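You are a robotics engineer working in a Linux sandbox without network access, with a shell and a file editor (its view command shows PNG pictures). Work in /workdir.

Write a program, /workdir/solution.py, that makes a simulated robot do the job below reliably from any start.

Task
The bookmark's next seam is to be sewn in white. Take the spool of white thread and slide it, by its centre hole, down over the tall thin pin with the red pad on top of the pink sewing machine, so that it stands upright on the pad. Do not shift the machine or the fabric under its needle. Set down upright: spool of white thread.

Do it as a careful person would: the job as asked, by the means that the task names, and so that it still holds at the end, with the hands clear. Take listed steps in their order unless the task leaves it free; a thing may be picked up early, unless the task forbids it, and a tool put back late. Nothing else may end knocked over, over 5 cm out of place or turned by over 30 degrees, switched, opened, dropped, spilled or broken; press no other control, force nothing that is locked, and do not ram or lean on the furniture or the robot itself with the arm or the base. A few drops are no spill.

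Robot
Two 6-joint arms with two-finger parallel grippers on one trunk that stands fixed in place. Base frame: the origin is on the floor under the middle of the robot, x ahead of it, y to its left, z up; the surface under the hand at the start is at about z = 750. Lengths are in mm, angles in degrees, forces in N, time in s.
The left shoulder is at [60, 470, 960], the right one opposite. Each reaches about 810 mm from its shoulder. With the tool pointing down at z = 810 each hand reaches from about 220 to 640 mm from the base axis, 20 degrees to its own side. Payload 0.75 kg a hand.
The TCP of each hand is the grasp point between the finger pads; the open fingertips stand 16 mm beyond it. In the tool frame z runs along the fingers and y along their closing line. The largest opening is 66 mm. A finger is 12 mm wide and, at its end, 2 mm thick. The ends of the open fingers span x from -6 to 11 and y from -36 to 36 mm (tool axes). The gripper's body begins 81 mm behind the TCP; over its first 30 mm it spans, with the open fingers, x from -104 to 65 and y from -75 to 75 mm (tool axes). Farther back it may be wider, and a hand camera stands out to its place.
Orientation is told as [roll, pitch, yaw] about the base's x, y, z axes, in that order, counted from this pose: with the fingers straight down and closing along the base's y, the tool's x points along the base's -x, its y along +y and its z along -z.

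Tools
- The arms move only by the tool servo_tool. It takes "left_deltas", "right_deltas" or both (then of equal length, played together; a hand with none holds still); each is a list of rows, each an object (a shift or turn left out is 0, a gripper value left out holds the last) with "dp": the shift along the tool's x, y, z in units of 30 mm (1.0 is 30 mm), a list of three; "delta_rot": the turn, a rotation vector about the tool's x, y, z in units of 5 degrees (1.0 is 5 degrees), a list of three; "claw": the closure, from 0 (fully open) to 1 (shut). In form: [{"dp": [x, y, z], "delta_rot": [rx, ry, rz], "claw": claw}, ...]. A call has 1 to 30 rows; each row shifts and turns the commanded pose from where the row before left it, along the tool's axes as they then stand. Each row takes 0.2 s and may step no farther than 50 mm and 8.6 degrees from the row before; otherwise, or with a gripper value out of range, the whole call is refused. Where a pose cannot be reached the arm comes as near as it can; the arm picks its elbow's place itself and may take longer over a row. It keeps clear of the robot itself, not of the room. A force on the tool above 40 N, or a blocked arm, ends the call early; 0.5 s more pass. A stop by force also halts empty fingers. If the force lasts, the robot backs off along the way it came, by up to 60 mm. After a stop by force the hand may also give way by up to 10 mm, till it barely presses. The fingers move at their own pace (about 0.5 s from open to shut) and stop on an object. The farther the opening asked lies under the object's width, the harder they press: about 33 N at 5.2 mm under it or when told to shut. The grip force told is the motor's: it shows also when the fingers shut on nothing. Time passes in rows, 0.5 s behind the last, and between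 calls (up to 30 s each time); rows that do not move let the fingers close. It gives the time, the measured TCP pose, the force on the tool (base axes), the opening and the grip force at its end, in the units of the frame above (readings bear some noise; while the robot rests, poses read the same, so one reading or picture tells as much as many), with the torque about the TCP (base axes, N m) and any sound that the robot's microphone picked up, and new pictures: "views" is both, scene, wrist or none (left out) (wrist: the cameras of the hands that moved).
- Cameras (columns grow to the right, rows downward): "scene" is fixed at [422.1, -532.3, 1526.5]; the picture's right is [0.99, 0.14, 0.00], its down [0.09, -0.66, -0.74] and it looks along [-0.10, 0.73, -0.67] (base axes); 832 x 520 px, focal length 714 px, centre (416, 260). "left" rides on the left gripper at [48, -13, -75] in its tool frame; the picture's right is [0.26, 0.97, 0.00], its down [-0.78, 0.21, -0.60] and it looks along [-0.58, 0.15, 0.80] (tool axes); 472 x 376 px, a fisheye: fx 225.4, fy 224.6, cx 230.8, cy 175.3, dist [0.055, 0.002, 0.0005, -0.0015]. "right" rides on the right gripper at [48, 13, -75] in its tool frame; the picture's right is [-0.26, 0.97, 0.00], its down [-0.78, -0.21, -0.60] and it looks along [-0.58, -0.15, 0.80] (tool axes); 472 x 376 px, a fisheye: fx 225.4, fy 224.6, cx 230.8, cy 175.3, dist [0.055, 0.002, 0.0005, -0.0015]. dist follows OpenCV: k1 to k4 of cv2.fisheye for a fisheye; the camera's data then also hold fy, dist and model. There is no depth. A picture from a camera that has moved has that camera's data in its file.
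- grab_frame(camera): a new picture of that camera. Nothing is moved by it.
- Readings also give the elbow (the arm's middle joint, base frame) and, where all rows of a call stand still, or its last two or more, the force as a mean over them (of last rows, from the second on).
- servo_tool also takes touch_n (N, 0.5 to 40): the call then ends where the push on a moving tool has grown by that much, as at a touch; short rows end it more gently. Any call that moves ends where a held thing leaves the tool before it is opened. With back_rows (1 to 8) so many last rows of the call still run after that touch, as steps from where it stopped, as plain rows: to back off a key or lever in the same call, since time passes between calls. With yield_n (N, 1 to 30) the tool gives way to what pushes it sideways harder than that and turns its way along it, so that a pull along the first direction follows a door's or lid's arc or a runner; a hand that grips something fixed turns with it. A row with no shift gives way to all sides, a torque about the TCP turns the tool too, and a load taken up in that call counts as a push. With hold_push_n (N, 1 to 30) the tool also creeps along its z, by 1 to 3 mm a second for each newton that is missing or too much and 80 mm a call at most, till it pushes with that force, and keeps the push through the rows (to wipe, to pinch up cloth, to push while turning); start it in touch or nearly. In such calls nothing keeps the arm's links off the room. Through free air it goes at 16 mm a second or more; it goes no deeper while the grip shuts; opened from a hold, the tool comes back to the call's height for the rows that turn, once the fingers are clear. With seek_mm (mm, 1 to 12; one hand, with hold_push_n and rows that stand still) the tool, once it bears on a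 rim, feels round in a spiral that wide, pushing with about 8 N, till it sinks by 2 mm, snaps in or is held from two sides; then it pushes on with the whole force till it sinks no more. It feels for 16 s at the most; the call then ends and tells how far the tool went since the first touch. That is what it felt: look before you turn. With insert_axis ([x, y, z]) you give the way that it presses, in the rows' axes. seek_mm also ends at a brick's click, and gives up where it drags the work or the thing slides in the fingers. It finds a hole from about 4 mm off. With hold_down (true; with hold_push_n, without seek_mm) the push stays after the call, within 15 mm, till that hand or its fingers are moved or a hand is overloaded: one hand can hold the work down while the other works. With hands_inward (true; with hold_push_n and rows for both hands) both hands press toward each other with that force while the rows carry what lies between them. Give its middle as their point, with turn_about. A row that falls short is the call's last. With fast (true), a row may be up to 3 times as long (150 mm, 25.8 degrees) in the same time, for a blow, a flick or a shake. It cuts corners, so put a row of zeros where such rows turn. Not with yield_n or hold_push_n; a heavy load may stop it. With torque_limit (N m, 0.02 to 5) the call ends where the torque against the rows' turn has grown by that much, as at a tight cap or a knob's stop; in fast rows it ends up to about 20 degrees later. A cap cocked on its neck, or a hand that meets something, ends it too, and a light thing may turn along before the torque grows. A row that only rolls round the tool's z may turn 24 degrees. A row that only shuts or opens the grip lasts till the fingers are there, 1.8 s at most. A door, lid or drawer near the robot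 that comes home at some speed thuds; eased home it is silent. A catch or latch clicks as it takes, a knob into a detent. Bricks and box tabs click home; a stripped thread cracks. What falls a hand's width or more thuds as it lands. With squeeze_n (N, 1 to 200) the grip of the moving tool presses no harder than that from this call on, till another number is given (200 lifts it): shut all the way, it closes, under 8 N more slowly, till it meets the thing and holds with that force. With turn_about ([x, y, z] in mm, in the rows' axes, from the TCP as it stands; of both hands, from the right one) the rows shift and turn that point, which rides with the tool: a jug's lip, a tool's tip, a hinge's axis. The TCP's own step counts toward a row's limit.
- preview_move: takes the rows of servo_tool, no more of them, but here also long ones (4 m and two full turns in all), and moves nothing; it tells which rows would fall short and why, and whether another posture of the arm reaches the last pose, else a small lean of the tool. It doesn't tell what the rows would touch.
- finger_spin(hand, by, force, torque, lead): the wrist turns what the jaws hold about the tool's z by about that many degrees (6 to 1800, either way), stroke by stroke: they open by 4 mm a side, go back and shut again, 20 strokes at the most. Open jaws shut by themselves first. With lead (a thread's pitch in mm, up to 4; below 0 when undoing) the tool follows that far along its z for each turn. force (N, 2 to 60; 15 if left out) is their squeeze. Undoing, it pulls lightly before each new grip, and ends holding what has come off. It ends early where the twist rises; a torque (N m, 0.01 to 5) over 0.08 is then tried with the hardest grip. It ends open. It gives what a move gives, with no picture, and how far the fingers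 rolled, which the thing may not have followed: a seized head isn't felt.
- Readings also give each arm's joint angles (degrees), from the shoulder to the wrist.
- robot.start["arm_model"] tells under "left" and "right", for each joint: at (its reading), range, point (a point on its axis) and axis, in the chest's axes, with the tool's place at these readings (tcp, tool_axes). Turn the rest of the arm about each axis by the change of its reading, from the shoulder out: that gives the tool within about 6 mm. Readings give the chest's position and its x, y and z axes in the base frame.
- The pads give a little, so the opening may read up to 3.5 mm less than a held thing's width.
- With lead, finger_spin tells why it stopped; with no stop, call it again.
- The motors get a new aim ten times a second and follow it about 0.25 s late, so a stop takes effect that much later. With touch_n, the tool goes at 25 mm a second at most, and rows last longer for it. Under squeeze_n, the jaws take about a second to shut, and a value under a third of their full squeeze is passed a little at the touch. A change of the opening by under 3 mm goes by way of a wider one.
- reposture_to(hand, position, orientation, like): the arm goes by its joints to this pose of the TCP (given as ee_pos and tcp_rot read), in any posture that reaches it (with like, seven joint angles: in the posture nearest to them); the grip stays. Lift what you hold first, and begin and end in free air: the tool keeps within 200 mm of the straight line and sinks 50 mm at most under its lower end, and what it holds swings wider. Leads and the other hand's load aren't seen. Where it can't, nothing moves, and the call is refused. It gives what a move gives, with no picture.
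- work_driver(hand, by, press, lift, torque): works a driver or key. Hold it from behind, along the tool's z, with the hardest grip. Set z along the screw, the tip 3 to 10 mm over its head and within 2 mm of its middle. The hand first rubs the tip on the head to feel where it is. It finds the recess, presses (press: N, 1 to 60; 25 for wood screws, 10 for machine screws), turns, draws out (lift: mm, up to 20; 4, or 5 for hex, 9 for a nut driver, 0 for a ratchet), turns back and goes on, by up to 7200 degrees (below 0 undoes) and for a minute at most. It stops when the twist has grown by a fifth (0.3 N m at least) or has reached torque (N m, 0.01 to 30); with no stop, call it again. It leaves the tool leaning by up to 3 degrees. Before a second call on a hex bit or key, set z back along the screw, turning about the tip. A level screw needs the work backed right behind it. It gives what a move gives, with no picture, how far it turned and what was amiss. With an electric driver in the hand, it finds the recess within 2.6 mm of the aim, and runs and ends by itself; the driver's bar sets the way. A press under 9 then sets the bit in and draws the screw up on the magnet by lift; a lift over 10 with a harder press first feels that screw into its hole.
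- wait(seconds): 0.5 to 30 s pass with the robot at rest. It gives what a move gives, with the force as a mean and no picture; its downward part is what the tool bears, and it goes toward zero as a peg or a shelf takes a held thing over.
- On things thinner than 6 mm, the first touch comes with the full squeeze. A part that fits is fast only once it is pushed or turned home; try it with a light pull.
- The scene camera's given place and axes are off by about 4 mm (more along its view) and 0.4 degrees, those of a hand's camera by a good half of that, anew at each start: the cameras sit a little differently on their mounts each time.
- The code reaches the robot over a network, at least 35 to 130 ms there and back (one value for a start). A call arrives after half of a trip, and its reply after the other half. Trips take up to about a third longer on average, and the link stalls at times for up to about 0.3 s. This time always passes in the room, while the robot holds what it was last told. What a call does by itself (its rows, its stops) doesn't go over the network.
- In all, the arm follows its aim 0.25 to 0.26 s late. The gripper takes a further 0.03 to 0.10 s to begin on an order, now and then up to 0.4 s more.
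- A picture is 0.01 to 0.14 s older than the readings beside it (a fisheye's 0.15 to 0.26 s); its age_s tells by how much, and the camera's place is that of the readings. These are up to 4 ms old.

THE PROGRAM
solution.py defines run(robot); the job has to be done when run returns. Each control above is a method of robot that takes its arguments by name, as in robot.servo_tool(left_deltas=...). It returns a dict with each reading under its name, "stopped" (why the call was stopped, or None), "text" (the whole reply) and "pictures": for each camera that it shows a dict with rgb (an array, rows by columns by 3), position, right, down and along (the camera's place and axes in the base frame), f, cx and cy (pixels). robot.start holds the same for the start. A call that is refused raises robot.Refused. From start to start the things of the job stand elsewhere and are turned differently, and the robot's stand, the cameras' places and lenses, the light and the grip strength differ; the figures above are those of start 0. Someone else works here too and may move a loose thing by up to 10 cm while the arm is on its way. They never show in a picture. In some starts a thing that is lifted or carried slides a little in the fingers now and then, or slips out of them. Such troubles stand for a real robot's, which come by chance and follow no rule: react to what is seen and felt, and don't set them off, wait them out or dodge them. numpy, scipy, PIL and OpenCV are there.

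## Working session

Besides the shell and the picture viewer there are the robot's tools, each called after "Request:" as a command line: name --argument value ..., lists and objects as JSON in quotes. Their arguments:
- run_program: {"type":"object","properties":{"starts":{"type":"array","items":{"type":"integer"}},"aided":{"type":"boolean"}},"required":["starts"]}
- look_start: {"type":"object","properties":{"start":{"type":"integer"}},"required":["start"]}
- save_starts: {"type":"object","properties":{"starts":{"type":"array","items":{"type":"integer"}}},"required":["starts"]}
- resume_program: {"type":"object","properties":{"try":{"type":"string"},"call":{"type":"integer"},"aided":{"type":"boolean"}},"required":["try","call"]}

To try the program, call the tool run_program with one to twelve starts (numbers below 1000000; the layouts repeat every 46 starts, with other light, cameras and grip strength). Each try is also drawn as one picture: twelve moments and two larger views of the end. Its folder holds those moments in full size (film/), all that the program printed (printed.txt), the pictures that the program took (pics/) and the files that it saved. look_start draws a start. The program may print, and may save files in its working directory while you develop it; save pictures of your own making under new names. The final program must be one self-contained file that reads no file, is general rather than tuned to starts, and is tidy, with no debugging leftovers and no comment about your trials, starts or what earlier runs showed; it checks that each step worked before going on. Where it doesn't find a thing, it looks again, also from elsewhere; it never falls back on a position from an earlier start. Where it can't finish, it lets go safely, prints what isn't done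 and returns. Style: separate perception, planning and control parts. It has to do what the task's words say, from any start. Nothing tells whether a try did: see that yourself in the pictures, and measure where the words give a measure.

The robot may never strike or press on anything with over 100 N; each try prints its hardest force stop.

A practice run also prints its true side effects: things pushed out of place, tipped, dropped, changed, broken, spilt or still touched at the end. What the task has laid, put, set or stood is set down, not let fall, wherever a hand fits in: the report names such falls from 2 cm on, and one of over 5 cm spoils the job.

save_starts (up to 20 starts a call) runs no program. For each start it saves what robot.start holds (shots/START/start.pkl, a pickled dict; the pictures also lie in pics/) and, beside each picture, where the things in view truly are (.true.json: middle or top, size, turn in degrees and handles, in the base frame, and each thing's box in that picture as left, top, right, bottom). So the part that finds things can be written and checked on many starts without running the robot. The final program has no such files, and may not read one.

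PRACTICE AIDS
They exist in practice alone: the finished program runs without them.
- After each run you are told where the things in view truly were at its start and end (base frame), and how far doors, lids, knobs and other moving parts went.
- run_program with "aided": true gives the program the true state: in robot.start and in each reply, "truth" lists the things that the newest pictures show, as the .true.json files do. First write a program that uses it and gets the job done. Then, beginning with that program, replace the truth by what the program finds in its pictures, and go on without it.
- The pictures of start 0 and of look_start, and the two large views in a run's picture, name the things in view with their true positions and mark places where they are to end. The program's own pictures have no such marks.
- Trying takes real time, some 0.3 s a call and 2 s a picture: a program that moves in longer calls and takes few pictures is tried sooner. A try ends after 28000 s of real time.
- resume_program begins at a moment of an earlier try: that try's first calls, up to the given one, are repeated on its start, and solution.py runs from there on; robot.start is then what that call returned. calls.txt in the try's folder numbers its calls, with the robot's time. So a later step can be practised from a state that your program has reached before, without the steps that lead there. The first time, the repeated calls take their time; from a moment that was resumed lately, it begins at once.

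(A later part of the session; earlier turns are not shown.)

```bash
cd /workdir && ls -la . src dev && wc -l src/*.py && cat src/0_head.py src/1_fit.py
```

```text
.:
total 92
drwxr-xr-x  9 agent agent  4096 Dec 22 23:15 .
drwxr-xr-x 22 root  root   4096 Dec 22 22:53 ..
drwxr-xr-x  2 agent agent  4096 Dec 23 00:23 dev
drwxr-xr-x  2 agent agent  4096 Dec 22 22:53 pics
drwxr-xr-x 14 agent agent  4096 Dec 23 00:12 runs
drwxr-xr-x 62 agent agent  4096 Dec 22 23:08 shots
-rw-r--r--  1 agent agent 53593 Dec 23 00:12 solution.py
drwxr-xr-x  2 agent agent  4096 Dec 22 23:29 src
drwxr-xr-x  3 agent agent  4096 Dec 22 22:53 start0
drwxr-xr-x  2 agent agent  4096 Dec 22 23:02 view

dev:
total 164
drwxr-xr-x 2 agent agent  4096 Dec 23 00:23 .
drwxr-xr-x 9 agent agent  4096 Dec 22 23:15 ..
-rw-r--r-- 1 agent agent  3376 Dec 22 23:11 base.py
-rw-r--r-- 1 agent agent  1131 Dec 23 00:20 cov.py
-rw-r--r-- 1 agent agent  1116 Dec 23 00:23 cov2.py
-rw-r--r-- 1 agent agent  1974 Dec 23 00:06 dbg.py
-rw-r--r-- 1 agent agent  1404 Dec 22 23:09 e1.py
-rw-r--r-- 1 agent agent  2130 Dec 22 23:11 e2.py
-rw-r--r-- 1 agent agent  2244 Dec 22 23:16 e3.py
-rw-r--r-- 1 agent agent   437 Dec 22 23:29 e4.py
-rw-r--r-- 1 agent agent   919 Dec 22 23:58 e5.py
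-rw-r--r-- 1 agent agent  2874 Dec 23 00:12 e6.py
-rw-r--r-- 1 agent agent   456 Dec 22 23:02 montage.py
-rw-r--r-- 1 agent agent 47816 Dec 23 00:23 sol.py
-rw-r--r-- 1 agent agent   673 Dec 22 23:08 t1.py
-rw-r--r-- 1 agent agent   813 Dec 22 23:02 t2.py
-rw-r--r-- 1 agent agent   419 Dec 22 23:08 t3.py
-rw-r--r-- 1 agent agent  2524 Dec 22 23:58 tail.py
-rw-r--r-- 1 agent agent   668 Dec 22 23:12 v1.py
-rw-r--r-- 1 agent agent  1376 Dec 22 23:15 v2.py
-rw-r--r-- 1 agent agent   897 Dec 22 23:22 v3.py
-rw-r--r-- 1 agent agent   364 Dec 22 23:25 v4.py
-rw-r--r-- 1 agent agent   531 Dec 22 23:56 w1.py
-rw-r--r-- 1 agent agent   948 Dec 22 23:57 w2.py
-rw-r--r-- 1 agent agent  1044 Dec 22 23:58 w3.py
-rw-r--r-- 1 agent agent  1298 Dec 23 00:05 w4.py
-rw-r--r-- 1 agent agent   703 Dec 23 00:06 w5.py
-rw-r--r-- 1 agent agent  1245 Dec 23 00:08 w6.py
-rw-r--r-- 1 agent agent  1496 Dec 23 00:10 w7.py
-rw-r--r-- 1 agent agent   370 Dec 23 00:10 w8.py

src:
total 80
drwxr-xr-x 2 agent agent  4096 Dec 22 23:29 .
drwxr-xr-x 9 agent agent  4096 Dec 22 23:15 ..
-rw-r--r-- 1 agent agent  1421 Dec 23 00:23 0_head.py
-rw-r--r-- 1 agent agent 13126 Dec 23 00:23 1_fit.py
-rw-r--r-- 1 agent agent  6872 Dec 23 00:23 2_find.py
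-rw-r--r-- 1 agent agent  5591 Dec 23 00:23 2b_gauge.py
-rw-r--r-- 1 agent agent  6121 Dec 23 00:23 3_kin.py
-rw-r--r-- 1 agent agent 10002 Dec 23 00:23 4_plan.py
-rw-r--r-- 1 agent agent  4683 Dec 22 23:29 5_arm.py
-rw-r--r-- 1 agent agent  4337 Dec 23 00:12 6_job.py
   52 src/0_head.py
  287 src/1_fit.py
  142 src/2_find.py
  127 src/2b_gauge.py
  126 src/3_kin.py
  229 src/4_plan.py
  105 src/5_arm.py
   99 src/6_job.py
 1167 total
"""Slide the spool of white thread down over the sewing machine's spool pin.

Lengths are in mm, angles in degrees, all in the robot's base frame.
"""
from dataclasses import dataclass, field
from itertools import product

import cv2
import numpy as np
from scipy.spatial.transform import Rotation

UP = np.array([0.0, 0.0, 1.0])
TABLE_Z = 750.0

# Sizes of the things.
SPOOL_HEIGHT, FLANGE_RADIUS, THREAD_RADIUS, HOLE_RADIUS = 42.0, 13.0, 12.25, 2.9
FLANGE_THICKNESS, GROOVE_HEIGHT = 2.0, 2.35
PIN_LENGTH, PIN_RADIUS, PAD_RADIUS, PAD_ABOVE_TABLE = 40.0, 2.2, 9.1, 219.0


def unit(v):
    return v / np.linalg.norm(v, axis=-1, keepdims=True)


def turn(axis, degrees):
    """Rotation matrix about the axis 'x', 'y' or 'z'."""
    c, s = np.cos(np.radians(degrees)), np.sin(np.radians(degrees))
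    i, j = {"x": (1, 2), "y": (2, 0), "z": (0, 1)}[axis]
    m = np.eye(3)
    m[i, i], m[i, j], m[j, i], m[j, j] = c, -s, s, c
    return m


def swing(a, b):
    """The least rotation that takes the unit vector a to b."""
    axis = np.cross(a, b)
    size = np.linalg.norm(axis)
    return Rotation.from_rotvec(axis / max(size, 1e-12) * np.arctan2(size, a @ b)).as_matrix()


def heading(degrees):
    return np.array([np.cos(np.radians(degrees)), np.sin(np.radians(degrees)), 0.0])


def bearing(v):
    return float(np.degrees(np.arctan2(v[1], v[0])))


def wrap(degrees):
    return (degrees + 180.0) % 360.0 - 180.0


# ----------------------------------------------------------------------------
# Perception: cameras, and the fit of a round thing's outline to a picture
# ----------------------------------------------------------------------------

class View:
    """One picture with its camera's geometry."""

    def __init__(self, picture):
        self.rgb = np.asarray(picture["rgb"], np.float32)
        self.eye = np.array(picture["position"], float)
        u, _, vt = np.linalg.svd(np.array([picture[k] for k in ("right", "down", "along")], float))
        self.axes = u @ vt
        self.focal = np.array([picture["f"], picture.get("fy", picture["f"])], float)
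        self.centre = np.array([picture["cx"], picture["cy"]], float)
        self.dist = np.array(picture["dist"], float) if picture.get("model") == "fisheye" else None
        mix = np.array([[0.3, 0.55, 0.15], [0.7, -0.7, 0.0], [-0.35, -0.35, 0.7]], np.float32)
        self.planes = self.rgb @ mix.T          # brightness, red-green, blue-yellow
        self._blurred = {}

    def _stretch(self, angle):
        return np.polyval(np.r_[self.dist[::-1], 1.0], angle * angle)

    def project(self, points):
        local = (np.asarray(points, float) - self.eye) @ self.axes.T
        if self.dist is None:
            scale = 1.0 / np.maximum(local[..., 2], 1e-6)
        else:
            radius = np.hypot(local[..., 0], local[..., 1]) + 1e-9
            angle = np.arctan2(radius, local[..., 2])
            scale = angle * self._stretch(np.minimum(angle, 1.6)) / radius
        return self.centre + self.focal * local[..., :2] * scale[..., None]

    def rays(self, pixels):
        xy = (np.asarray(pixels, float) - self.centre) / self.focal
        if self.dist is None:
            return unit(np.concatenate([xy, np.ones_like(xy[..., :1])], -1)) @ self.axes
        angle = radius = np.linalg.norm(xy, axis=-1, keepdims=True) + 1e-9
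        for _ in range(10):
            angle = radius / self._stretch(angle)
        return np.concatenate([xy / radius * np.sin(angle), np.cos(angle)], -1) @ self.axes

    def at_height(self, pixels, z):
        """Where the pixels' rays meet the level z (far away if they don't)."""
        rays = self.rays(pixels)
        return self.eye + rays * ((z - self.eye[2]) / np.minimum(rays[..., 2:], -1e-3))

    def pixels_per_mm(self, point):
        return self.focal[0] / np.linalg.norm(point - self.eye)

    def shows(self, pixels, margin=2.0):
        size = np.array(self.rgb.shape[1::-1])
        return np.all((pixels >= margin) & (pixels <= size - 1 - margin), axis=-1)

    def sample(self, pixels, blur=0.6):
        """Brightness and colour at the pixels, as (..., 3)."""
        if blur not in self._blurred:
            self._blurred[blur] = cv2.GaussianBlur(self.planes, (0, 0), blur)
        grid = np.asarray(pixels, np.float32).reshape(len(pixels), -1, 2)
        values = cv2.remap(self._blurred[blur], grid, None, cv2.INTER_LINEAR,
                           borderMode=cv2.BORDER_REPLICATE)
        return values.reshape(pixels.shape[:-1] + (3,))


@dataclass
class Rod:
    """Pose of a round thing: the middle of its foot and its axis.

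    A change of it is 5 numbers: a shift and the axis's lean (radians) two ways.
    """
    foot: np.ndarray
    axis: np.ndarray = field(default_factory=UP.copy)
    cov: np.ndarray = None
    quality: float = 0.0

    def at(self, height):
        return self.foot + height * self.axis

    def across(self):
        return swing(UP, self.axis)[:, :2]

    def changed(self, delta):
        return Rod(self.foot + delta[:3], unit(self.axis + self.across() @ delta[3:]))

    def change_to(self, other):
        return np.r_[other.foot - self.foot, other.axis @ self.across()]

    def placed(self, position, rotation):
        """This pose, given in a tool's frame, in the base frame."""
        return Rod(position + rotation @ self.foot, rotation @ self.axis, quality=self.quality)

    def within(self, position, rotation):
        """The inverse of placed."""
        return self.placed(-rotation.T @ position, rotation.T)

    def lies(self):
        return abs(self.axis[2]) < 0.5


def spread(shift, lean, along=None, extra=0.0):
    """Covariance of a Rod, with an extra doubt along one direction."""
    cov = np.diag(np.r_[np.broadcast_to(shift, 3), np.radians([lean, lean])] ** 2)
    if along is not None:
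        cov[:3, :3] += extra ** 2 * np.outer(unit(along), unit(along))
    return cov


EDGE, DARK_INSIDE, RED_INSIDE, DARK_LINE = range(4)


class Outline:
    """Short pieces of the contours that a round thing shows to an eye."""
    POINTS = 5

    def __init__(self, rod, eye):
        self.rod = rod
        self.eye_height = (eye - rod.foot) @ rod.axis
        toward = eye - rod.at(self.eye_height)
        self.eye_distance = np.linalg.norm(toward)
        self.front = unit(toward)
        self.side = np.cross(rod.axis, self.front)
        self.pieces = []

    def _limb_angle(self, radius):
        return np.arccos(min(radius / self.eye_distance, 1.0))

    def _add(self, heights, radius, angles, kind, weight):
        heights, angles = np.broadcast_arrays(heights, angles)
        outward = np.outer(np.cos(angles), self.front) + np.outer(np.sin(angles), self.side)
        points = self.rod.foot + np.outer(heights, self.rod.axis) + radius * outward
        for chunk, out in zip(points.reshape(-1, self.POINTS, 3), outward.reshape(-1, self.POINTS, 3)):
            self.pieces.append((chunk, out, kind, weight))

    def _steps(self, first, last, count):
        n = count * self.POINTS
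        return first + (last - first) * (np.arange(n) + 0.5) / n

    def limbs(self, low, high, radius, count, weight=1.0):
        for sign in (-1, 1):
            self._add(self._steps(low, high, count), radius, sign * self._limb_angle(radius), EDGE, weight)

    def near_arc(self, height, radius, count, kind=EDGE, weight=1.0):
        limit = self._limb_angle(radius) * 0.9
        self._add(height, radius, self._steps(-limit, limit, count), kind, weight)

    def far_arc(self, height, radius, count, kind=EDGE, weight=1.0):
        limit = (np.pi - self._limb_angle(radius)) * 0.9
        self._add(height, radius, np.pi + self._steps(-limit, limit, count), kind, weight)

    def ring(self, height, radius, count, kind, weight=1.0):
        self._add(height, radius, self._steps(-np.pi, np.pi, count), kind, weight)

    def slope_to(self, height):
        """Sine of the angle at which the eye looks down on that level."""
        rise = self.eye_height - height
        return rise / np.hypot(rise, self.eye_distance)


def spool_outline(rod, view):
    o = Outline(rod, view.eye)
    scale = view.pixels_per_mm(rod.foot)
    o.limbs(3.5, SPOOL_HEIGHT - 3.5, THREAD_RADIUS, 6)
    for end, inward in ((0.0, 1), (SPOOL_HEIGHT, -1)):
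        facing = -inward * o.slope_to(end)
        if facing < 0.02 or facing > 0.12:
            o.near_arc(end, FLANGE_RADIUS, 6, weight=0.7)
        if facing >= 0.02:
            o.far_arc(end, FLANGE_RADIUS, 6, weight=0.7)
        if facing > 0.2:
            o.ring(end, HOLE_RADIUS, 6, DARK_INSIDE)
        if scale > 1.2 and facing < 0.2:
            o.near_arc(end + inward * GROOVE_HEIGHT, THREAD_RADIUS, 6, DARK_LINE, 0.7)
        if scale > 1.2:
            o.limbs(end + inward * 0.3, end + inward * (FLANGE_THICKNESS - 0.3), FLANGE_RADIUS, 1, 0.5)
    return o


def pin_outline(rod, view):
    o = Outline(rod, view.eye)
    o.limbs(3.0, PIN_LENGTH, PIN_RADIUS, 8)
    o.ring(0.0, PAD_RADIUS, 14, RED_INSIDE)
    o.near_arc(PIN_LENGTH, PIN_RADIUS, 2)
    if o.slope_to(PIN_LENGTH) > 0.15:
        o.far_arc(PIN_LENGTH, PIN_RADIUS, 2)
    return o


class Contours:
    """An outline as it lies in a picture, and how it moves there with the pose."""

    def __init__(self, view, outline, hidden=None):
        points, outward, kind, weight = (np.array(x) for x in zip(*outline.pieces))
        pixels = view.project(points)
        keep = view.shows(pixels).all(1)
        if hidden is not None:
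            keep &= ~hidden(points).any(1)
        self.full_weight = weight.sum()
        points, outward, self.pixels = points[keep], outward[keep], pixels[keep]
        self.view, self.kind, self.weight = view, kind[keep], weight[keep]
        tangent = unit(np.gradient(self.pixels, axis=1) + 1e-9)
        normal = tangent[..., ::-1] * [1, -1]
        out = view.project(points + 0.1 * outward) - self.pixels
        self.normal = normal * np.where((normal * out).sum((1, 2)) < 0, -1, 1)[:, None, None]
        rod = outline.rod
        turns = np.cross(rod.axis, rod.across().T)
        moves = [np.broadcast_to(e, points.shape) for e in np.eye(3)]
        moves += [np.cross(t, points - rod.foot) for t in turns]
        self.motion = np.stack([(view.project(points + 0.01 * m) - self.pixels) / 0.01 for m in moves], -1)
        self.slope = np.einsum("spk,spkd->sd", self.normal, self.motion) / Outline.POINTS

    def response(self, inner, middle, outer):
        """How strongly each piece shows, from the colours across it (..., pieces, 3)."""
        step = outer - inner
        line = np.minimum(inner[..., 0], outer[..., 0]) - middle[..., 0]
        choices = [np.linalg.norm(step, axis=-1), step[..., 0],
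                   0.5 * (step[..., 0] - step[..., 1]), 2.0 * line]
        return np.maximum(np.choose(self.kind, choices), 0.0)

    def rough_scores(self, deltas, blur):
        pixels = self.pixels[:, ::2] + np.einsum("spkd,md->mspk", self.motion[:, ::2], deltas)
        reach = (0.6 + blur) * self.normal[:, ::2]
        r = self.response(*(self.view.sample(pixels + k * reach, blur).mean(2) for k in (-1, 0, 1)))
        return (r / (r + 14.0)) @ self.weight

    def peaks(self, reach):
        """Offsets and strengths (offsets, pieces) of the edges found across the pieces."""
        offsets = np.arange(-reach - 1.5, reach + 1.6, 0.5)
        profile = self.view.sample(self.pixels + offsets[:, None, None, None] * self.normal).mean(2)
        r = self.response(profile[:-4], profile[2:-2], profile[4:])
        before, here, after = r[:-2], r[1:-1], r[2:]
        is_peak = (here > before) & (here >= after)
        shift = 0.25 * (after - before) / np.maximum(2 * here - before - after, 1e-6)
        strength = np.where(is_peak, here ** 2 / (here ** 2 + 30.0) * (0.6 + 0.4 * here / (here + 25.0)), 0.0)
        return offsets[3:-3, None] + np.where(is_peak, shift, 0.0), strength


EDGE_NOISE = 0.4        # pixels, of one piece of contour


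def refine(view, outline_of, start, prior, hidden):
    """Draw a pose onto the nearest edges; gives the Rod and its score."""
    information = np.linalg.inv(prior.cov)
    rod = start
    for reach, widths in ((4.0, (1.6, 1.2, 0.9)), (2.5, (0.9, 0.7, 0.6)), (2.0, (0.6, 0.55, 0.55))):
        c = Contours(view, outline_of(rod, view), hidden)
        if len(c.weight) < 6:
            return Rod(prior.foot, prior.axis, prior.cov), -np.inf
        offsets, strength = c.peaks(reach)
        to_prior, delta = rod.change_to(prior), np.zeros(5)
        for width in widths:
            match = strength * np.exp(-0.5 * ((offsets - c.slope @ delta) / width) ** 2)
            share = match / (match.sum(0) + 0.15) * strength * c.weight / EDGE_NOISE ** 2
            total = information + (c.slope.T * share.sum(0)) @ c.slope
            delta = np.linalg.solve(total, information @ to_prior + c.slope.T @ (share * offsets).sum(0))
        rod = rod.changed(delta)
    support = match.max(0) @ c.weight
    rod.cov, rod.quality = np.linalg.inv(total), support / c.weight.sum()
    off = rod.change_to(prior)
    return rod, support - 0.12 * off @ information @ off


def fit(view, outline_of, prior, hidden=None, samples=1500):
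    """The pose near the prior at which the outline lies best on the picture's edges."""
    rng = np.random.default_rng(0)
    c = Contours(view, outline_of(prior, view), hidden)
    starts = [np.zeros(5)]
    if samples and len(c.weight) >= 6:
        root = np.linalg.cholesky(prior.cov)
        stir = (root.T @ c.slope.T @ c.slope @ root) / len(c.weight)
        cloud = 1.2 * rng.standard_normal((samples, 5))
        for blur, jitter in ((1.6, 2.0), (1.6, 1.2), (1.0, 0.8), (1.0, 0.5), (0.6, 0.0)):
            score = c.rough_scores(cloud @ root.T, blur) - 0.08 * (cloud ** 2).sum(1)
            best = []
            for i in np.argsort(-score)[:samples // 4]:
                gap = (cloud[best] - cloud[i]) @ root.T @ c.slope.T
                if len(best) < 20 and np.all(gap.std(1) + np.abs(gap).mean(1) > 1.5):
                    best.append(i)
            cloud = cloud[best]
            if jitter:
                kernel = np.linalg.cholesky(np.linalg.inv(stir / jitter ** 2 * 3 + 4 * np.eye(5)))
                noise = rng.standard_normal((len(cloud), 24, 5)) @ kernel.T
                noise[:, 0] = 0
                cloud = (cloud[:, None] + noise).reshape(-1, 5)
        starts += list(cloud[:6] @ root.T)
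    results = [refine(view, outline_of, prior.changed(d), prior, hidden) for d in starts]
    return max(results, key=lambda result: result[1])[0]
```

```bash
cd /workdir && cat src/2_find.py src/2b_gauge.py
```

```text
# ----------------------------------------------------------------------------
# Perception: finding the pin, the machine and the spool
# ----------------------------------------------------------------------------

WORK_MIDDLE = np.array([420.0, 0.0, TABLE_Z + 100.0])

# The machine's bed, pillar and arm, from the pad: levels of (height, lengthwise span, span back to front).
MACHINE_BLOCKS = (((-219, (-92, 130), (-46, 62)), (-170, (-92, 130), (-42, 56))),
                  ((-170, (-92, -25), (-42, 56)), (-20, (-75, -25), (-22, 34))),
                  ((-80, (-75, 100), (-28, 44)), (-8, (-60, 90), (-18, 30))))


def in_work_area(points):
    x, y = points[..., 0], points[..., 1]
    return (x > 120) & (np.hypot(x - 60, np.abs(y) - 470) < 830) & (np.abs(y) < 700)


def local_maxima(image, sigma, least):
    """Pixels (column, row) of the blobs in a one-plane image, strongest first."""
    smooth = cv2.GaussianBlur(image, (0, 0), sigma)
    rows, columns = np.nonzero((smooth >= cv2.dilate(smooth, np.ones((5, 5)))) & (smooth > least))
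    return np.c_[columns, rows][np.argsort(-smooth[rows, columns])].astype(float)


def circle(radii, count=12):
    return np.concatenate([r * np.array([heading(a) for a in np.arange(count) * 360 / count]) for r in radii])


def redness(planes):
    return (planes[..., 1] - 0.6 * np.maximum(-planes[..., 2] - 0.5 * planes[..., 1], 0)) / (planes[..., 0] + 15)


def near_pixel(view, pixels, point, slack):
    """Which pixels may show a point, given the doubt (mm) about it and about the camera's aim."""
    aim = 0.12 if view.dist is not None else 0.02
    reach = aim * view.focal[0] + slack * view.pixels_per_mm(point)
    return np.linalg.norm(pixels - view.project(point), axis=-1) < reach


def find_pin(view, expected=None, hidden=None):
    """The thin pin on its red pad, anywhere or near where it is expected."""
    scale = view.pixels_per_mm(WORK_MIDDLE + 120 * UP if expected is None else expected)
    red = np.clip(redness(view.planes), 0, 0.6)
    pixels = local_maxima(red - cv2.GaussianBlur(red, (0, 0), 12 * scale), 3.2 * scale, 0.04)
    if expected is None:
        feet = view.at_height(pixels, TABLE_Z + PAD_ABOVE_TABLE)
        feet = feet[in_work_area(feet)]
    else:
        pixels = pixels[near_pixel(view, pixels, expected, 18.0)]
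        feet = view.eye + view.rays(pixels) * np.linalg.norm(expected - view.eye)
    fixed = view.dist is None
    best, best_score = None, 0.0
    for foot in feet[:10]:
        prior = Rod(foot, cov=spread(2.5, 0.4 if fixed else 3.5, foot - view.eye, 4.0 if fixed else 10.0))
        pin = fit(view, pin_outline, prior, hidden, samples=600)
        pad = view.project(pin.foot + circle([6.0]))
        if not view.shows(pad, 0).any():
            continue
        contrast = np.median(redness(view.sample(pad[view.shows(pad, 0)])))
        around = view.sample(view.project(pin.foot - 4 * UP + circle([15.0])))
        pale = np.mean((redness(around) < 0.6 * contrast) & (around[:, 0] > 70))
        score = pin.quality * min(contrast / 0.25, 1.0) * (0.4 + 0.6 * pale)
        if score > max(best_score, 0.22):
            best, best_score = pin, score
    return best


def machine_heading(view, pin):
    """The direction from the pin to the machine's needle end, by matching its pink silhouette.

    Only headings are tried at which the machine's front is toward the robot.
    """
    planes = cv2.GaussianBlur(view.planes, (0, 0), 1.5)
    tint = (planes[..., 1] + 0.5 * planes[..., 2]) / (planes[..., 0] + 15)
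    pink = np.clip((tint - np.median(tint[planes[..., 0] > 120]) - 0.008) / 0.015, 0, 1)
    votes = np.where(planes[..., 0] > 70, pink - 0.3, 0.0)
    blocks = [np.array([(a, b, z) for z, lengths, widths in levels for a in lengths for b in widths], float)
              for levels in MACHINE_BLOCKS]

    def score(angle):
        mask = np.zeros(votes.shape, np.uint8)
        for corners in blocks:
            pixels = view.project(pin.foot + corners @ turn("z", angle).T)
            cv2.fillConvexPoly(mask, cv2.convexHull(pixels.round().astype(np.int32)), 1)
        return votes[mask > 0].sum()

    return float(max(bearing(pin.foot) + np.arange(15.0, 166.0, 3.0), key=score))


def thread_is_white(view, spool):
    """The thread must be about as pale as the spool's end and have no colour of its own."""
    o = Outline(spool, view.eye)
    side = np.array([spool.at(h) + THREAD_RADIUS * unit(o.front + k * o.side)
                     for h in (10, 18, 26) for k in (-0.5, 0, 0.5)])
    thread = view.sample(view.project(side)).mean(0)
    end = np.median(view.sample(view.project(spool.at(SPOOL_HEIGHT) + circle([8.0]))), 0)
    tint = np.linalg.norm(thread[1:] / thread[0] - end[1:] / end[0])
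    return thread[0] > 0.4 * end[0] and tint < 0.12


def find_standing_spool(view, expected=None):
    """The white spool standing on the table, found by the dark hole in its pale end."""
    scale = view.pixels_per_mm(WORK_MIDDLE - 60 * UP if expected is None else expected)
    bright = np.log(cv2.GaussianBlur(view.planes[..., 0], (0, 0), 0.6) + 10)
    size = 2 * int(4.5 * scale + 1.5) + 1
    kernel = cv2.getStructuringElement(cv2.MORPH_ELLIPSE, (size, size))
    pixels = local_maxima(cv2.morphologyEx(bright, cv2.MORPH_BLACKHAT, kernel), max(scale, 0.8), 0.04)
    tops = view.at_height(pixels, TABLE_Z + SPOOL_HEIGHT)
    keep = in_work_area(tops) if expected is None else near_pixel(view, pixels, expected + SPOOL_HEIGHT * UP, 25.0)
    pixels, tops = pixels[keep], tops[keep]
    if not len(tops):
        return None
    rings = view.sample(view.project(tops[:, None] + circle([6.0, 9.0])))
    level = rings[..., 0].mean(1)
    hole = view.sample(pixels[:, None], 1.0)[:, 0, 0]
    likeness = np.minimum((rings[..., 0].min(1) - hole) / level, 0.4) - 2.0 * rings[..., 0].std(1) / level
    likeness[level < 90] = -1.0
    fixed = view.dist is None
    best = None
    for i in np.argsort(-likeness)[:6]:
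        if likeness[i] < -0.02:
            break
        sight = tops[i] - view.eye
        doubt = 4.0 if fixed else 0.12 * np.linalg.norm(sight)
        prior = Rod(tops[i] - SPOOL_HEIGHT * UP, cov=spread(1.5, 0.4 if fixed else 3.0, sight, doubt))
        spool = fit(view, spool_outline, prior, samples=600)
        spool.quality += 0.5 * likeness[i]
        if spool.quality > (0.4 if best is None else best.quality) and thread_is_white(view, spool):
            best = spool
    return best


def clutter(view, spot):
    """How far the picture around a spot on the table is from bare, pale table top."""
    pixels = view.project(spot + circle([8.0, 16.0, 24.0, 32.0, 40.0], 24))
    if not view.shows(pixels).all():
        return 1.0
    planes = view.sample(pixels, 1.0)
    level = np.median(planes[:, 0])
    return float(np.abs(planes - np.median(planes, 0)).max() / (level + 1.0) + (level < 100.0))


# ----------------------------------------------------------------------------
# Perception: where the held spool is from the pin's tip, from several cameras
# ----------------------------------------------------------------------------

def behind(spool, eye):
    """A test for points that the spool hides from the eye."""
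    def hidden(points):
        along = points[..., None, :] + np.arange(0, 70, 2.0)[:, None] * unit(eye - points)[..., None, :]
        height = (along - spool.foot) @ spool.axis
        radius = np.linalg.norm(along - spool.foot - height[..., None] * spool.axis, axis=-1)
        return ((height > -1.0) & (height < SPOOL_HEIGHT + 1.0) & (radius < FLANGE_RADIUS + 1.0)).any(-1)
    return hidden


def from_tip(pin, spool):
    """The spool's pose with the pin's tip as origin and the pin as the vertical."""
    level = swing(pin.axis, UP)
    return Rod(level @ (spool.foot - pin.at(PIN_LENGTH)), level @ spool.axis)


def beside_tip(pin, offset):
    """The inverse of from_tip."""
    lean = swing(UP, pin.axis)
    return Rod(pin.at(PIN_LENGTH) + lean @ offset.foot, lean @ offset.axis)


def sight_doubt(view, rod, depth, lean):
    """Covariance for what one camera tells badly: distance, and lean along its line of sight."""
    sight = rod.at(20.0) - view.eye
    cov = spread(0.15 / view.pixels_per_mm(rod.foot), 0.25, sight, depth * np.linalg.norm(sight))
    level = unit(sight[:2])
    about_middle = np.r_[-20.0 * level, 0.0, level]
    return cov + np.radians(lean) ** 2 * np.outer(about_middle, about_middle)


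def offset_seen(view, pin, spool):
    """from_tip, with the covariance that the two fits leave."""
    offset = from_tip(pin, spool)
    offset.cov = sight_doubt(view, spool, 0.025, 2.0)
    for rod, moved in ((pin, lambda r: from_tip(r, spool)), (spool, lambda r: from_tip(pin, r))):
        slope = np.array([offset.change_to(moved(rod.changed(d))) for d in 1e-4 * np.eye(5)]).T / 1e-4
        offset.cov = offset.cov + slope @ rod.cov @ slope.T
    return offset


def merge(a, b):
    gain = a.cov @ np.linalg.inv(a.cov + b.cov)
    merged = a.changed(gain @ a.change_to(b))
    merged.cov = a.cov - gain @ a.cov
    return merged


def mismatch(a, b):
    gap = a.change_to(b)
    return float(gap @ np.linalg.solve(a.cov + b.cov, gap))


def track(view, outline_of, guess, doubts, hidden=None, good=0.45):
    """Fit near the guess, with ever wider doubts until the outline fits well."""
    best = None
    for doubt in doubts:
        rod = fit(view, outline_of, Rod(guess.foot, guess.axis, doubt), hidden)
        if best is None or rod.quality > best.quality + 0.03:
            best = rod
        if best.quality > good:
            break
    return best


def find_held_spool(view, guess, tcp, closing, usual):
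    """The spool between the fingers; it may have slid, or turned about the line between the pads."""
    spool = fit(view, spool_outline, Rod(guess.foot, guess.axis, spread(1.2, 2.0)))
    if spool.quality > 0.88 * usual:
        return spool
    turns = [Rotation.from_rotvec(angle * closing, degrees=True).as_matrix()
             for angle in (0, 8, -8, 16, -16, 24, -24, 34, -34, 46, -46)]
    poses = [Rod(tcp + r @ (guess.foot - tcp), r @ guess.axis, spread([3.0, 3.0, 5.0], 4.0)) for r in turns]
    slid = max((fit(view, spool_outline, pose, samples=700) for pose in poses), key=lambda rod: rod.quality)
    if slid.quality < spool.quality + 0.03:
        return spool
    return fit(view, spool_outline, Rod(slid.foot, slid.axis, spread(1.5, 3.0)))


class PinGauge:
    """Measures the spool against the pin in each camera and merges the results."""

    def __init__(self, expected, scene_pin):
        self.expected = expected
        self.first_pins = {} if scene_pin is None else {"scene": scene_pin}

    def _pin(self, name, view, spool, doubt):
        """The pin in this camera, sought afresh around where the camera first saw it."""
        hidden = behind(spool, view.eye) if spool is not None else None
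        if name in self.first_pins:
            first = self.first_pins[name]
            pin = fit(view, pin_outline, Rod(first.foot, first.axis, doubt), hidden)
            if pin.quality > 0.28:
                return pin
        pin = find_pin(view, self.expected, hidden)
        if pin is not None:
            self.first_pins.setdefault(name, pin)
        return pin

    def measure(self, hand_view, spool, other_views):
        """The pose from the pin's tip of the spool that the hand's camera shows, or None."""
        pin = self._pin("hand", hand_view, spool, spread(2.5, 1.2))
        if pin is None:
            return None
        offset = offset_seen(hand_view, pin, spool)
        note("  hand", offset, pin=pin, spool=spool, view=hand_view)  #DBG
        for name, view in other_views.items():
            first = self.first_pins.get(name)
            pin = self._pin(name, view, first and beside_tip(first, offset), spread(0.6, 0.25))
            if pin is None:
                note("  " + name, None, view=view)  #DBG
                continue
            guess = beside_tip(pin, offset)
            guess.cov = 2.0 * offset.cov + sight_doubt(view, guess, 0.015, 1.5) + spread(0.5, 0.5)
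            spool = fit(view, spool_outline, guess)
            seen = offset_seen(view, pin, spool)
            note("  " + name, seen, pin=pin, spool=spool, view=view, chi=mismatch(offset, seen))  #DBG
            if spool.quality > 0.25 and mismatch(offset, seen) < 30.0:
                offset = merge(offset, seen)
        note("fused", offset)  #DBG
        return offset
```

```bash
cd /workdir && cat src/3_kin.py src/4_plan.py
```

```text
# ----------------------------------------------------------------------------
# Planning: kinematics and clearances
# ----------------------------------------------------------------------------

TOOL_DOWN = np.diag([-1.0, 1.0, -1.0])
WRIST_TO_TOOL = np.array([[0.0, 0.0, 1.0], [0.0, 1.0, 0.0], [-1.0, 0.0, 0.0]])
FULL_OPENING = 66.0
WAIST, SHOULDER, ELBOW, FOREARM_ROLL, WRIST_PITCH, WRIST_ROLL = range(6)


def tool_rotation(roll_pitch_yaw):
    return Rotation.from_euler("xyz", roll_pitch_yaw, degrees=True).as_matrix() @ TOOL_DOWN


def leaning_tool(lean, azimuth):
    """Fingers closing level, raised by `lean` from straight down, pointing to `azimuth`."""
    return tool_rotation([0.0, -lean, azimuth])


class Kinematics:
    """One arm of six joints."""
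    READ = [0, 1, 3, 4, 5, 6]

    def __init__(self, name, start):
        model = start["arm_model"][name]
        point = np.array(model["point"], float) + start["chest position"]
        self.shoulder = point[1]
        upper = point[3] - point[1]
        self.upper = np.linalg.norm(upper)
        self.fore = np.linalg.norm(point[5] - point[3])
        self.hand = np.linalg.norm(np.add(model["tcp"], start["chest position"]) - point[5])
        self.bend = np.degrees(np.arccos(upper[2] / self.upper))
        self.bend = self.bend * np.sign(upper @ heading(model["at"][0] * model["axis"][0][2])) - model["at"][1]
        mirror = model["axis"][0][2]
        self.sign = np.array([mirror, 1, 1, mirror, 1, mirror], float)
        self.limits = np.array(model["range"], float)[self.READ]
        self.camera_side = 13.0 * mirror

    def from_readings(self, angles):
        return np.array(angles, float)[self.READ] * self.sign

    def to_readings(self, q):
        angles = np.zeros(7)
        angles[self.READ] = q * self.sign
        return angles.tolist()

    def _chain(self, q):
        waist = turn("z", q[0])
        elbow = self.shoulder + waist @ turn("y", q[1] + self.bend)[:, 2] * self.upper
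        forearm = waist @ turn("y", q[1] + q[2] - 90.0)
        wrist = elbow + forearm[:, 0] * self.fore
        rotation = forearm @ turn("x", q[3]) @ turn("y", q[4]) @ turn("x", q[5]) @ WRIST_TO_TOOL
        return elbow, wrist, rotation

    def pose(self, q):
        _, wrist, rotation = self._chain(q)
        return wrist + self.hand * rotation[:, 2], rotation

    def solve(self, position, rotation, slack=8.0):
        """Joints for a pose (elbow up, forearm not flipped), or None if out of reach."""
        wrist = position - self.hand * rotation[:, 2] - self.shoulder
        reach = np.linalg.norm(wrist)
        if not 150.0 < reach < self.upper + self.fore - slack:
            return None
        rise = np.degrees(np.arcsin(wrist[2] / reach))
        at_shoulder, at_wrist = (np.degrees(np.arccos((a * a + reach ** 2 - b * b) / (2 * a * reach)))
                                 for a, b in ((self.upper, self.fore), (self.fore, self.upper)))
        shoulder = 90.0 - rise - at_shoulder - self.bend
        elbow = 90.0 - rise + at_wrist - shoulder
        forearm = turn("z", bearing(wrist)) @ turn("y", shoulder + elbow - 90.0)
        rest = forearm.T @ rotation @ WRIST_TO_TOOL.T
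        pitch = np.degrees(np.arccos(np.clip(rest[0, 0], -1, 1)))
        roll = np.degrees(np.arctan2(rest[1, 0], -rest[2, 0]))
        if abs(roll) > 90.0:
            roll, pitch = wrap(roll + 180.0), -pitch
        last = (turn("x", roll) @ turn("y", pitch)).T @ rest
        q = np.array([bearing(wrist), shoulder, elbow, roll, pitch,
                      np.degrees(np.arctan2(last[2, 1], last[1, 1]))])
        return q if np.all((q > self.limits[:, 0] + 5) & (q < self.limits[:, 1] - 5)) else None

    def jacobian(self, q, point):
        """Shift of a point that rides on the tool (mm) and turn of the tool, per degree of each joint."""
        position, rotation = self.pose(q)
        local = rotation.T @ (point - position)
        columns = []
        for step in 0.01 * np.eye(6):
            p, r = self.pose(q + step)
            spin = Rotation.from_matrix(r @ rotation.T).as_rotvec(degrees=True)
            columns.append(np.r_[p + r @ local - point, spin] / 0.01)
        return np.array(columns).T

    def solve_near(self, q, position, rotation):
        """Joints near q for a pose; gives up some yaw rather than whirl the wrist."""
        weights = np.diag([1.0, 1.0, 1.0, 3.0, 3.0, 0.5])
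        stay = np.diag([0.01, 0.01, 0.01, 0.15, 0.01, 0.05])
        first = q = np.array(q, float)
        for _ in range(12):
            p, r = self.pose(q)
            error = np.r_[position - p, Rotation.from_matrix(rotation @ r.T).as_rotvec(degrees=True)]
            step = np.linalg.lstsq(np.r_[weights @ self.jacobian(q, p), stay],
                                   np.r_[weights @ error, stay @ (first - q)], rcond=None)[0]
            q = np.clip(q + step * min(1.0, 12.0 / max(np.abs(step).max(), 1e-9)),
                        self.limits[:, 0] + 3, self.limits[:, 1] - 3)
            q[ELBOW] = max(q[ELBOW], self.bend + 8.0)
            if np.abs(step).max() < 0.005:
                break
        return q

    def balls(self, q, opening=FULL_OPENING):
        """Centres and radii of balls that cover the hand and the arm."""
        elbow, wrist, rotation = self._chain(q)
        half = opening / 2
        hand = [(52, self.camera_side, -82, 17), (-82, 0, -103, 34), (-45, 0, -130, 24),
                (0, 0, -130, 38), (0, 0, -165, 34)]
        for s in (-1, 1):
            hand += [(2, s * (half + 1), 9, 9), (2, s * (half + 3), -8, 13), (2, s * (half + 7), -28, 20),
                     (0, s * (half + 8), -55, 28), (0, s * 55, -94, 27), (0, s * 22, -94, 29)]
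        if opening < 35.0:
            hand.append((8, 0, 7, 22))      # the spool
        hand = np.array(hand, float)
        steps = np.linspace(0, 1, 8)[:, None]
        links = np.r_[wrist + steps * (elbow - wrist), elbow + steps[1:6] * (self.shoulder - elbow)]
        centres = wrist + self.hand * rotation[:, 2] + hand[:, :3] @ rotation.T
        return np.r_[centres, links], np.r_[hand[:, 3], np.full(len(links), 38.0)]


# ----------------------------------------------------------------------------
# Planning: grasps, the watching hand's place and routes
# ----------------------------------------------------------------------------

GRIP_HEIGHT = 26.0          # of the TCP above a standing spool's foot
CARRY_Z = TABLE_Z + PAD_ABOVE_TABLE + PIN_LENGTH + GRIP_HEIGHT + 45.0
LOOK_BACK = 115.0           # from where the hand first looks at the spool, along the fingers
PLATFORM = (np.array([-260.0, -615.0, 765.0]), np.array([176.0, 615.0, 836.0]))
MACHINE = (np.array([-105.0, -52.0, -219.0]), np.array([135.0, 68.0, 0.0]))
MACHINE_POSTS = (np.array([-48.0, -6.0, 0.0]), np.array([6.0, 6.0, PIN_LENGTH]))


def box_distance(points, box):
    return np.linalg.norm(np.maximum(np.maximum(box[0] - points, points - box[1]), 0.0), axis=-1)


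def ball_gap(a, b):
    return float((np.linalg.norm(a[0][:, None] - b[0], axis=-1) - a[1][:, None] - b[1]).min())


@dataclass
class Room:
    """What the arms must keep clear of."""
    pad: np.ndarray
    heading: float

    def clearance(self, balls):
        centres, radii = balls
        local = (centres - self.pad) @ turn("z", self.heading)
        distance = np.min([box_distance(centres, PLATFORM), box_distance(local, MACHINE),
                           box_distance(local, MACHINE_POSTS), centres[:, 2] - TABLE_Z + 15.0], axis=0)
        return float((distance - radii).min())


def facing(kin, point):
    return bearing(point - kin.shoulder)


def around_shoulder(kin, inward, radius, z, lean):
    """Joints for a hand that is swung by `inward` degrees toward the robot's middle."""
    azimuth = -inward * np.sign(kin.shoulder[1])
    place = np.r_[kin.shoulder[:2], z] + radius * heading(azimuth)
    return kin.solve(place, leaning_tool(lean, azimuth))


def parked(kin):
    """Drawn back on its own side, well above the table."""
    return around_shoulder(kin, 20.0, 290.0, kin.shoulder[2] + 160.0, 20.0)


def lookouts(kin, room):
    """Joints from which the hand's camera overlooks the table, each as low as is safe."""
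    for inward, radius in ((55.0, 430.0), (30.0, 380.0), (70.0, 520.0), (5.0, 340.0)):
        for z in (940.0, 1000.0, 1090.0) if room is not None else (1110.0,):
            q = around_shoulder(kin, inward, radius, z, 5.0 + max(z - 940.0, 0.0) / 5.0)
            if q is not None and (room is None or room.clearance(kin.balls(q)) > 50.0):
                yield q
                break


def over_pin(kin, room, lean, height, back=0.0):
    azimuth = facing(kin, room.pad)
    return kin.solve(room.pad + height * UP - back * heading(azimuth), leaning_tool(lean, azimuth))


def upright_pose(grip, foot, azimuth):
    """The tool's pose that stands the spool, held as `grip` in the tool's frame, upright at `foot`."""
    rotation = leaning_tool(grip_lean(grip), azimuth)
    rotation = swing(rotation @ grip.axis, UP) @ rotation
    return foot - rotation @ grip.foot, rotation


def grip_lean(grip):
    """The lean of the hand at which the held spool is upright."""
    return float(np.degrees(np.arctan2(-grip.axis[0], -grip.axis[2])))


def fingertip_height(grip):
    """How high the fingers end above the held spool's foot."""
    return float(min((np.array([x, 0.0, 16.0]) - grip.foot) @ grip.axis for x in (-6.0, 11.0)))


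def plan_staging(kin, room, grip):
    """Joints that hold the spool just short of the pin, or None if it can't be put on as it is held."""
    if not (36.0 < grip_lean(grip) < 66.0 and 0.0 < fingertip_height(grip) < 26.0):
        return None
    azimuth = facing(kin, room.pad)
    above = room.pad + (PIN_LENGTH + 22.0) * UP
    if kin.solve(*upright_pose(grip, above, azimuth), slack=3.0) is None:
        return None
    return kin.solve(*upright_pose(grip, above - 45.0 * heading(azimuth), azimuth))


@dataclass
class Grasp:
    hand: str
    lean: float
    azimuth: float
    opening: float

    def rotation(self):
        return leaning_tool(self.lean, self.azimuth)

    def position(self, spool, back=0.0):
        """Where the TCP grips the spool, or stands `back` short of that."""
        point = spool.at(SPOOL_HEIGHT / 2) + 8.0 * UP if spool.lies() else spool.at(GRIP_HEIGHT)
        return point - back * self.rotation()[:, 2] + 0.15 * back * UP


def grasp_cost(kin, room, grasp, spool, least_gap=10.0):
    """How awkward a grasp is; infinite where it is out of reach or too near to something."""
    places = [grasp.position(spool, back) for back in (0.0, 60.0, LOOK_BACK)] + [grasp.position(spool) + 60 * UP]
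    gaps = []
    for place in places:
        q = kin.solve(place, grasp.rotation(), slack=14.0)
        if q is None:
            return np.inf
        gaps.append(room.clearance(kin.balls(q, grasp.opening)))
        if gaps[-1] < least_gap:
            return np.inf
    wrist = places[0] - kin.hand * grasp.rotation()[:, 2]
    swerve = abs(wrap(grasp.azimuth - facing(kin, wrist)))
    return (swerve / (25.0 if grasp.lean > 40.0 else 100.0) + max(24.0 - min(gaps), 0.0) / 4.0
            + max(np.linalg.norm(wrist - kin.shoulder) - 560.0, 0.0) / 30.0 + (FULL_OPENING - grasp.opening) / 20.0)


def cheapest(options):
    """Of (cost, choice) pairs the best that is possible, else (inf, None)."""
    return min((o for o in options if np.isfinite(o[0])), key=lambda o: o[0], default=(np.inf, None))


def side_grasps(kins, room, spool):
    """(cost, grasp) for the grasps of a standing spool with which the same hand reaches over the pin."""
    for hand, kin in kins.items():
        for lean in (45.0, 50.0, 55.0):
            q = over_pin(kin, room, lean, PIN_LENGTH + GRIP_HEIGHT + 25.0)
            if q is None:
                continue
            stretch = max(65.0 - q[ELBOW], 0.0) / 10.0 + abs(lean - 50.0) / 8.0
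            for swerve in np.arange(-90.0, 91.0, 10.0):
                for opening in (FULL_OPENING, 48.0):
                    grasp = Grasp(hand, lean, facing(kin, spool.foot) + swerve, opening)
                    yield stretch + grasp_cost(kin, room, grasp, spool), grasp


def relay_grasps(kins, room, spool):
    """(cost, grasp) for grasps that serve to stand the spool up at a better spot."""
    if spool.lies():
        leans, azimuths = (-32.0, -40.0, -48.0), bearing(spool.axis) + np.array([0.0, 180.0])
    else:
        leans, azimuths = (-15.0, 0.0, 15.0, 30.0, 45.0), np.arange(-180.0, 180.0, 15.0)
    for hand, lean, azimuth, opening in product(kins, leans, azimuths, (FULL_OPENING, 48.0)):
        grasp = Grasp(hand, lean, azimuth, opening)
        yield grasp_cost(kins[hand], room, grasp, spool, least_gap=0.0), grasp


def plan_grasp(kins, room, spool):
    """A grasp from the side that does for the whole job if there is one, else any grasp, else None."""
    cost, grasp = (np.inf, None) if spool.lies() else cheapest(side_grasps(kins, room, spool))
    return grasp if cost < 5.0 else cheapest(relay_grasps(kins, room, spool))[1] or grasp


def spots_for_relay(kins, room):
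    """(cost, spot) for places on the table before the machine from which a side grasp is easy."""
    for along, front in product((-60.0, -15.0, 30.0, 75.0), (135.0, 165.0, 195.0)):
        spot = room.pad + turn("z", room.heading) @ [along, front, 0.0]
        spot[2] = TABLE_Z
        yield cheapest(side_grasps(kins, room, Rod(spot)))[0], spot


def plan_setting_down(kin, room, grip, spots):
    """(joints, spot): above the best of the (cost, spot) at which this hand can stand the spool; or None."""
    options = []
    for (cost, spot), azimuth in product(spots, np.arange(-180.0, 180.0, 15.0)):
        grasp = Grasp("", grip_lean(grip), azimuth, 48.0)
        q = kin.solve(*upright_pose(grip, spot + 35.0 * UP, azimuth))
        if q is not None:
            options.append((cost + grasp_cost(kin, room, grasp, Rod(spot), least_gap=5.0), (q, spot)))
    return cheapest(options)[1]


def plan_watch(kin, room, holder, lean):
    """Joints at which the free hand's camera sees the pin from near, clear of the holding arm."""
    heights = (GRIP_HEIGHT, GRIP_HEIGHT + PIN_LENGTH + 25.0)
    busy = [holder.balls(q, 40.0) for h in heights for back in (0.0, 50.0)
            if (q := over_pin(holder, room, lean, h, back)) is not None]
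    for back in np.arange(55.0, 260.0, 8.0):
        for watch_lean in (52.0, 58.0, 64.0):
            rise = 0.17 * back + 0.9 * (watch_lean - 52.0) + 50.0
            q = over_pin(kin, room, watch_lean, rise, back)
            if q is None:
                continue
            balls = kin.balls(q)
            if room.clearance(balls) > 22.0 and all(ball_gap(balls, b) > 22.0 for b in busy):
                return q
    return None


def raised(kin, q):
    """The same hand at carrying height, drawn in as far as that needs."""
    position, rotation = kin.pose(q)
    inward = -heading(q[WAIST])
    for draw in (0.0, 40.0, 80.0, 120.0, 180.0):
        place = np.r_[position[:2], max(position[2], CARRY_Z)] + draw * inward
        if kin.solve(place, rotation) is not None:
            for part in (0.25, 0.5, 0.75, 1.0):
                q = kin.solve_near(q, position + part * (place - position), rotation)
            return q
    return parked(kin)


def plan_route(kin, room, start, goal, other, opening):
    """Joint waypoints from start to goal that keep best clear of the room and the other arm."""
    def clearance(q):
        balls = kin.balls(q, opening)
        return min(room.clearance(balls), ball_gap(balls, other))

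    def worst(route):
        return min(clearance(a + t * (b - a)) for a, b in zip([start] + route, route)
                   for t in np.linspace(0, 1, 3 + int(np.abs(b - a).max() / 3)))

    enough = min(30.0, clearance(start) - 3.0, clearance(goal) - 3.0)
    if worst([goal]) >= enough:
        return [goal]
    up, down = raised(kin, start), raised(kin, goal)
    routes = [[up, goal], [down, goal], [up, down, goal], [up, parked(kin), goal], [up, parked(kin), down, goal]]
    return max(routes, key=lambda route: min(worst(route), enough))
```

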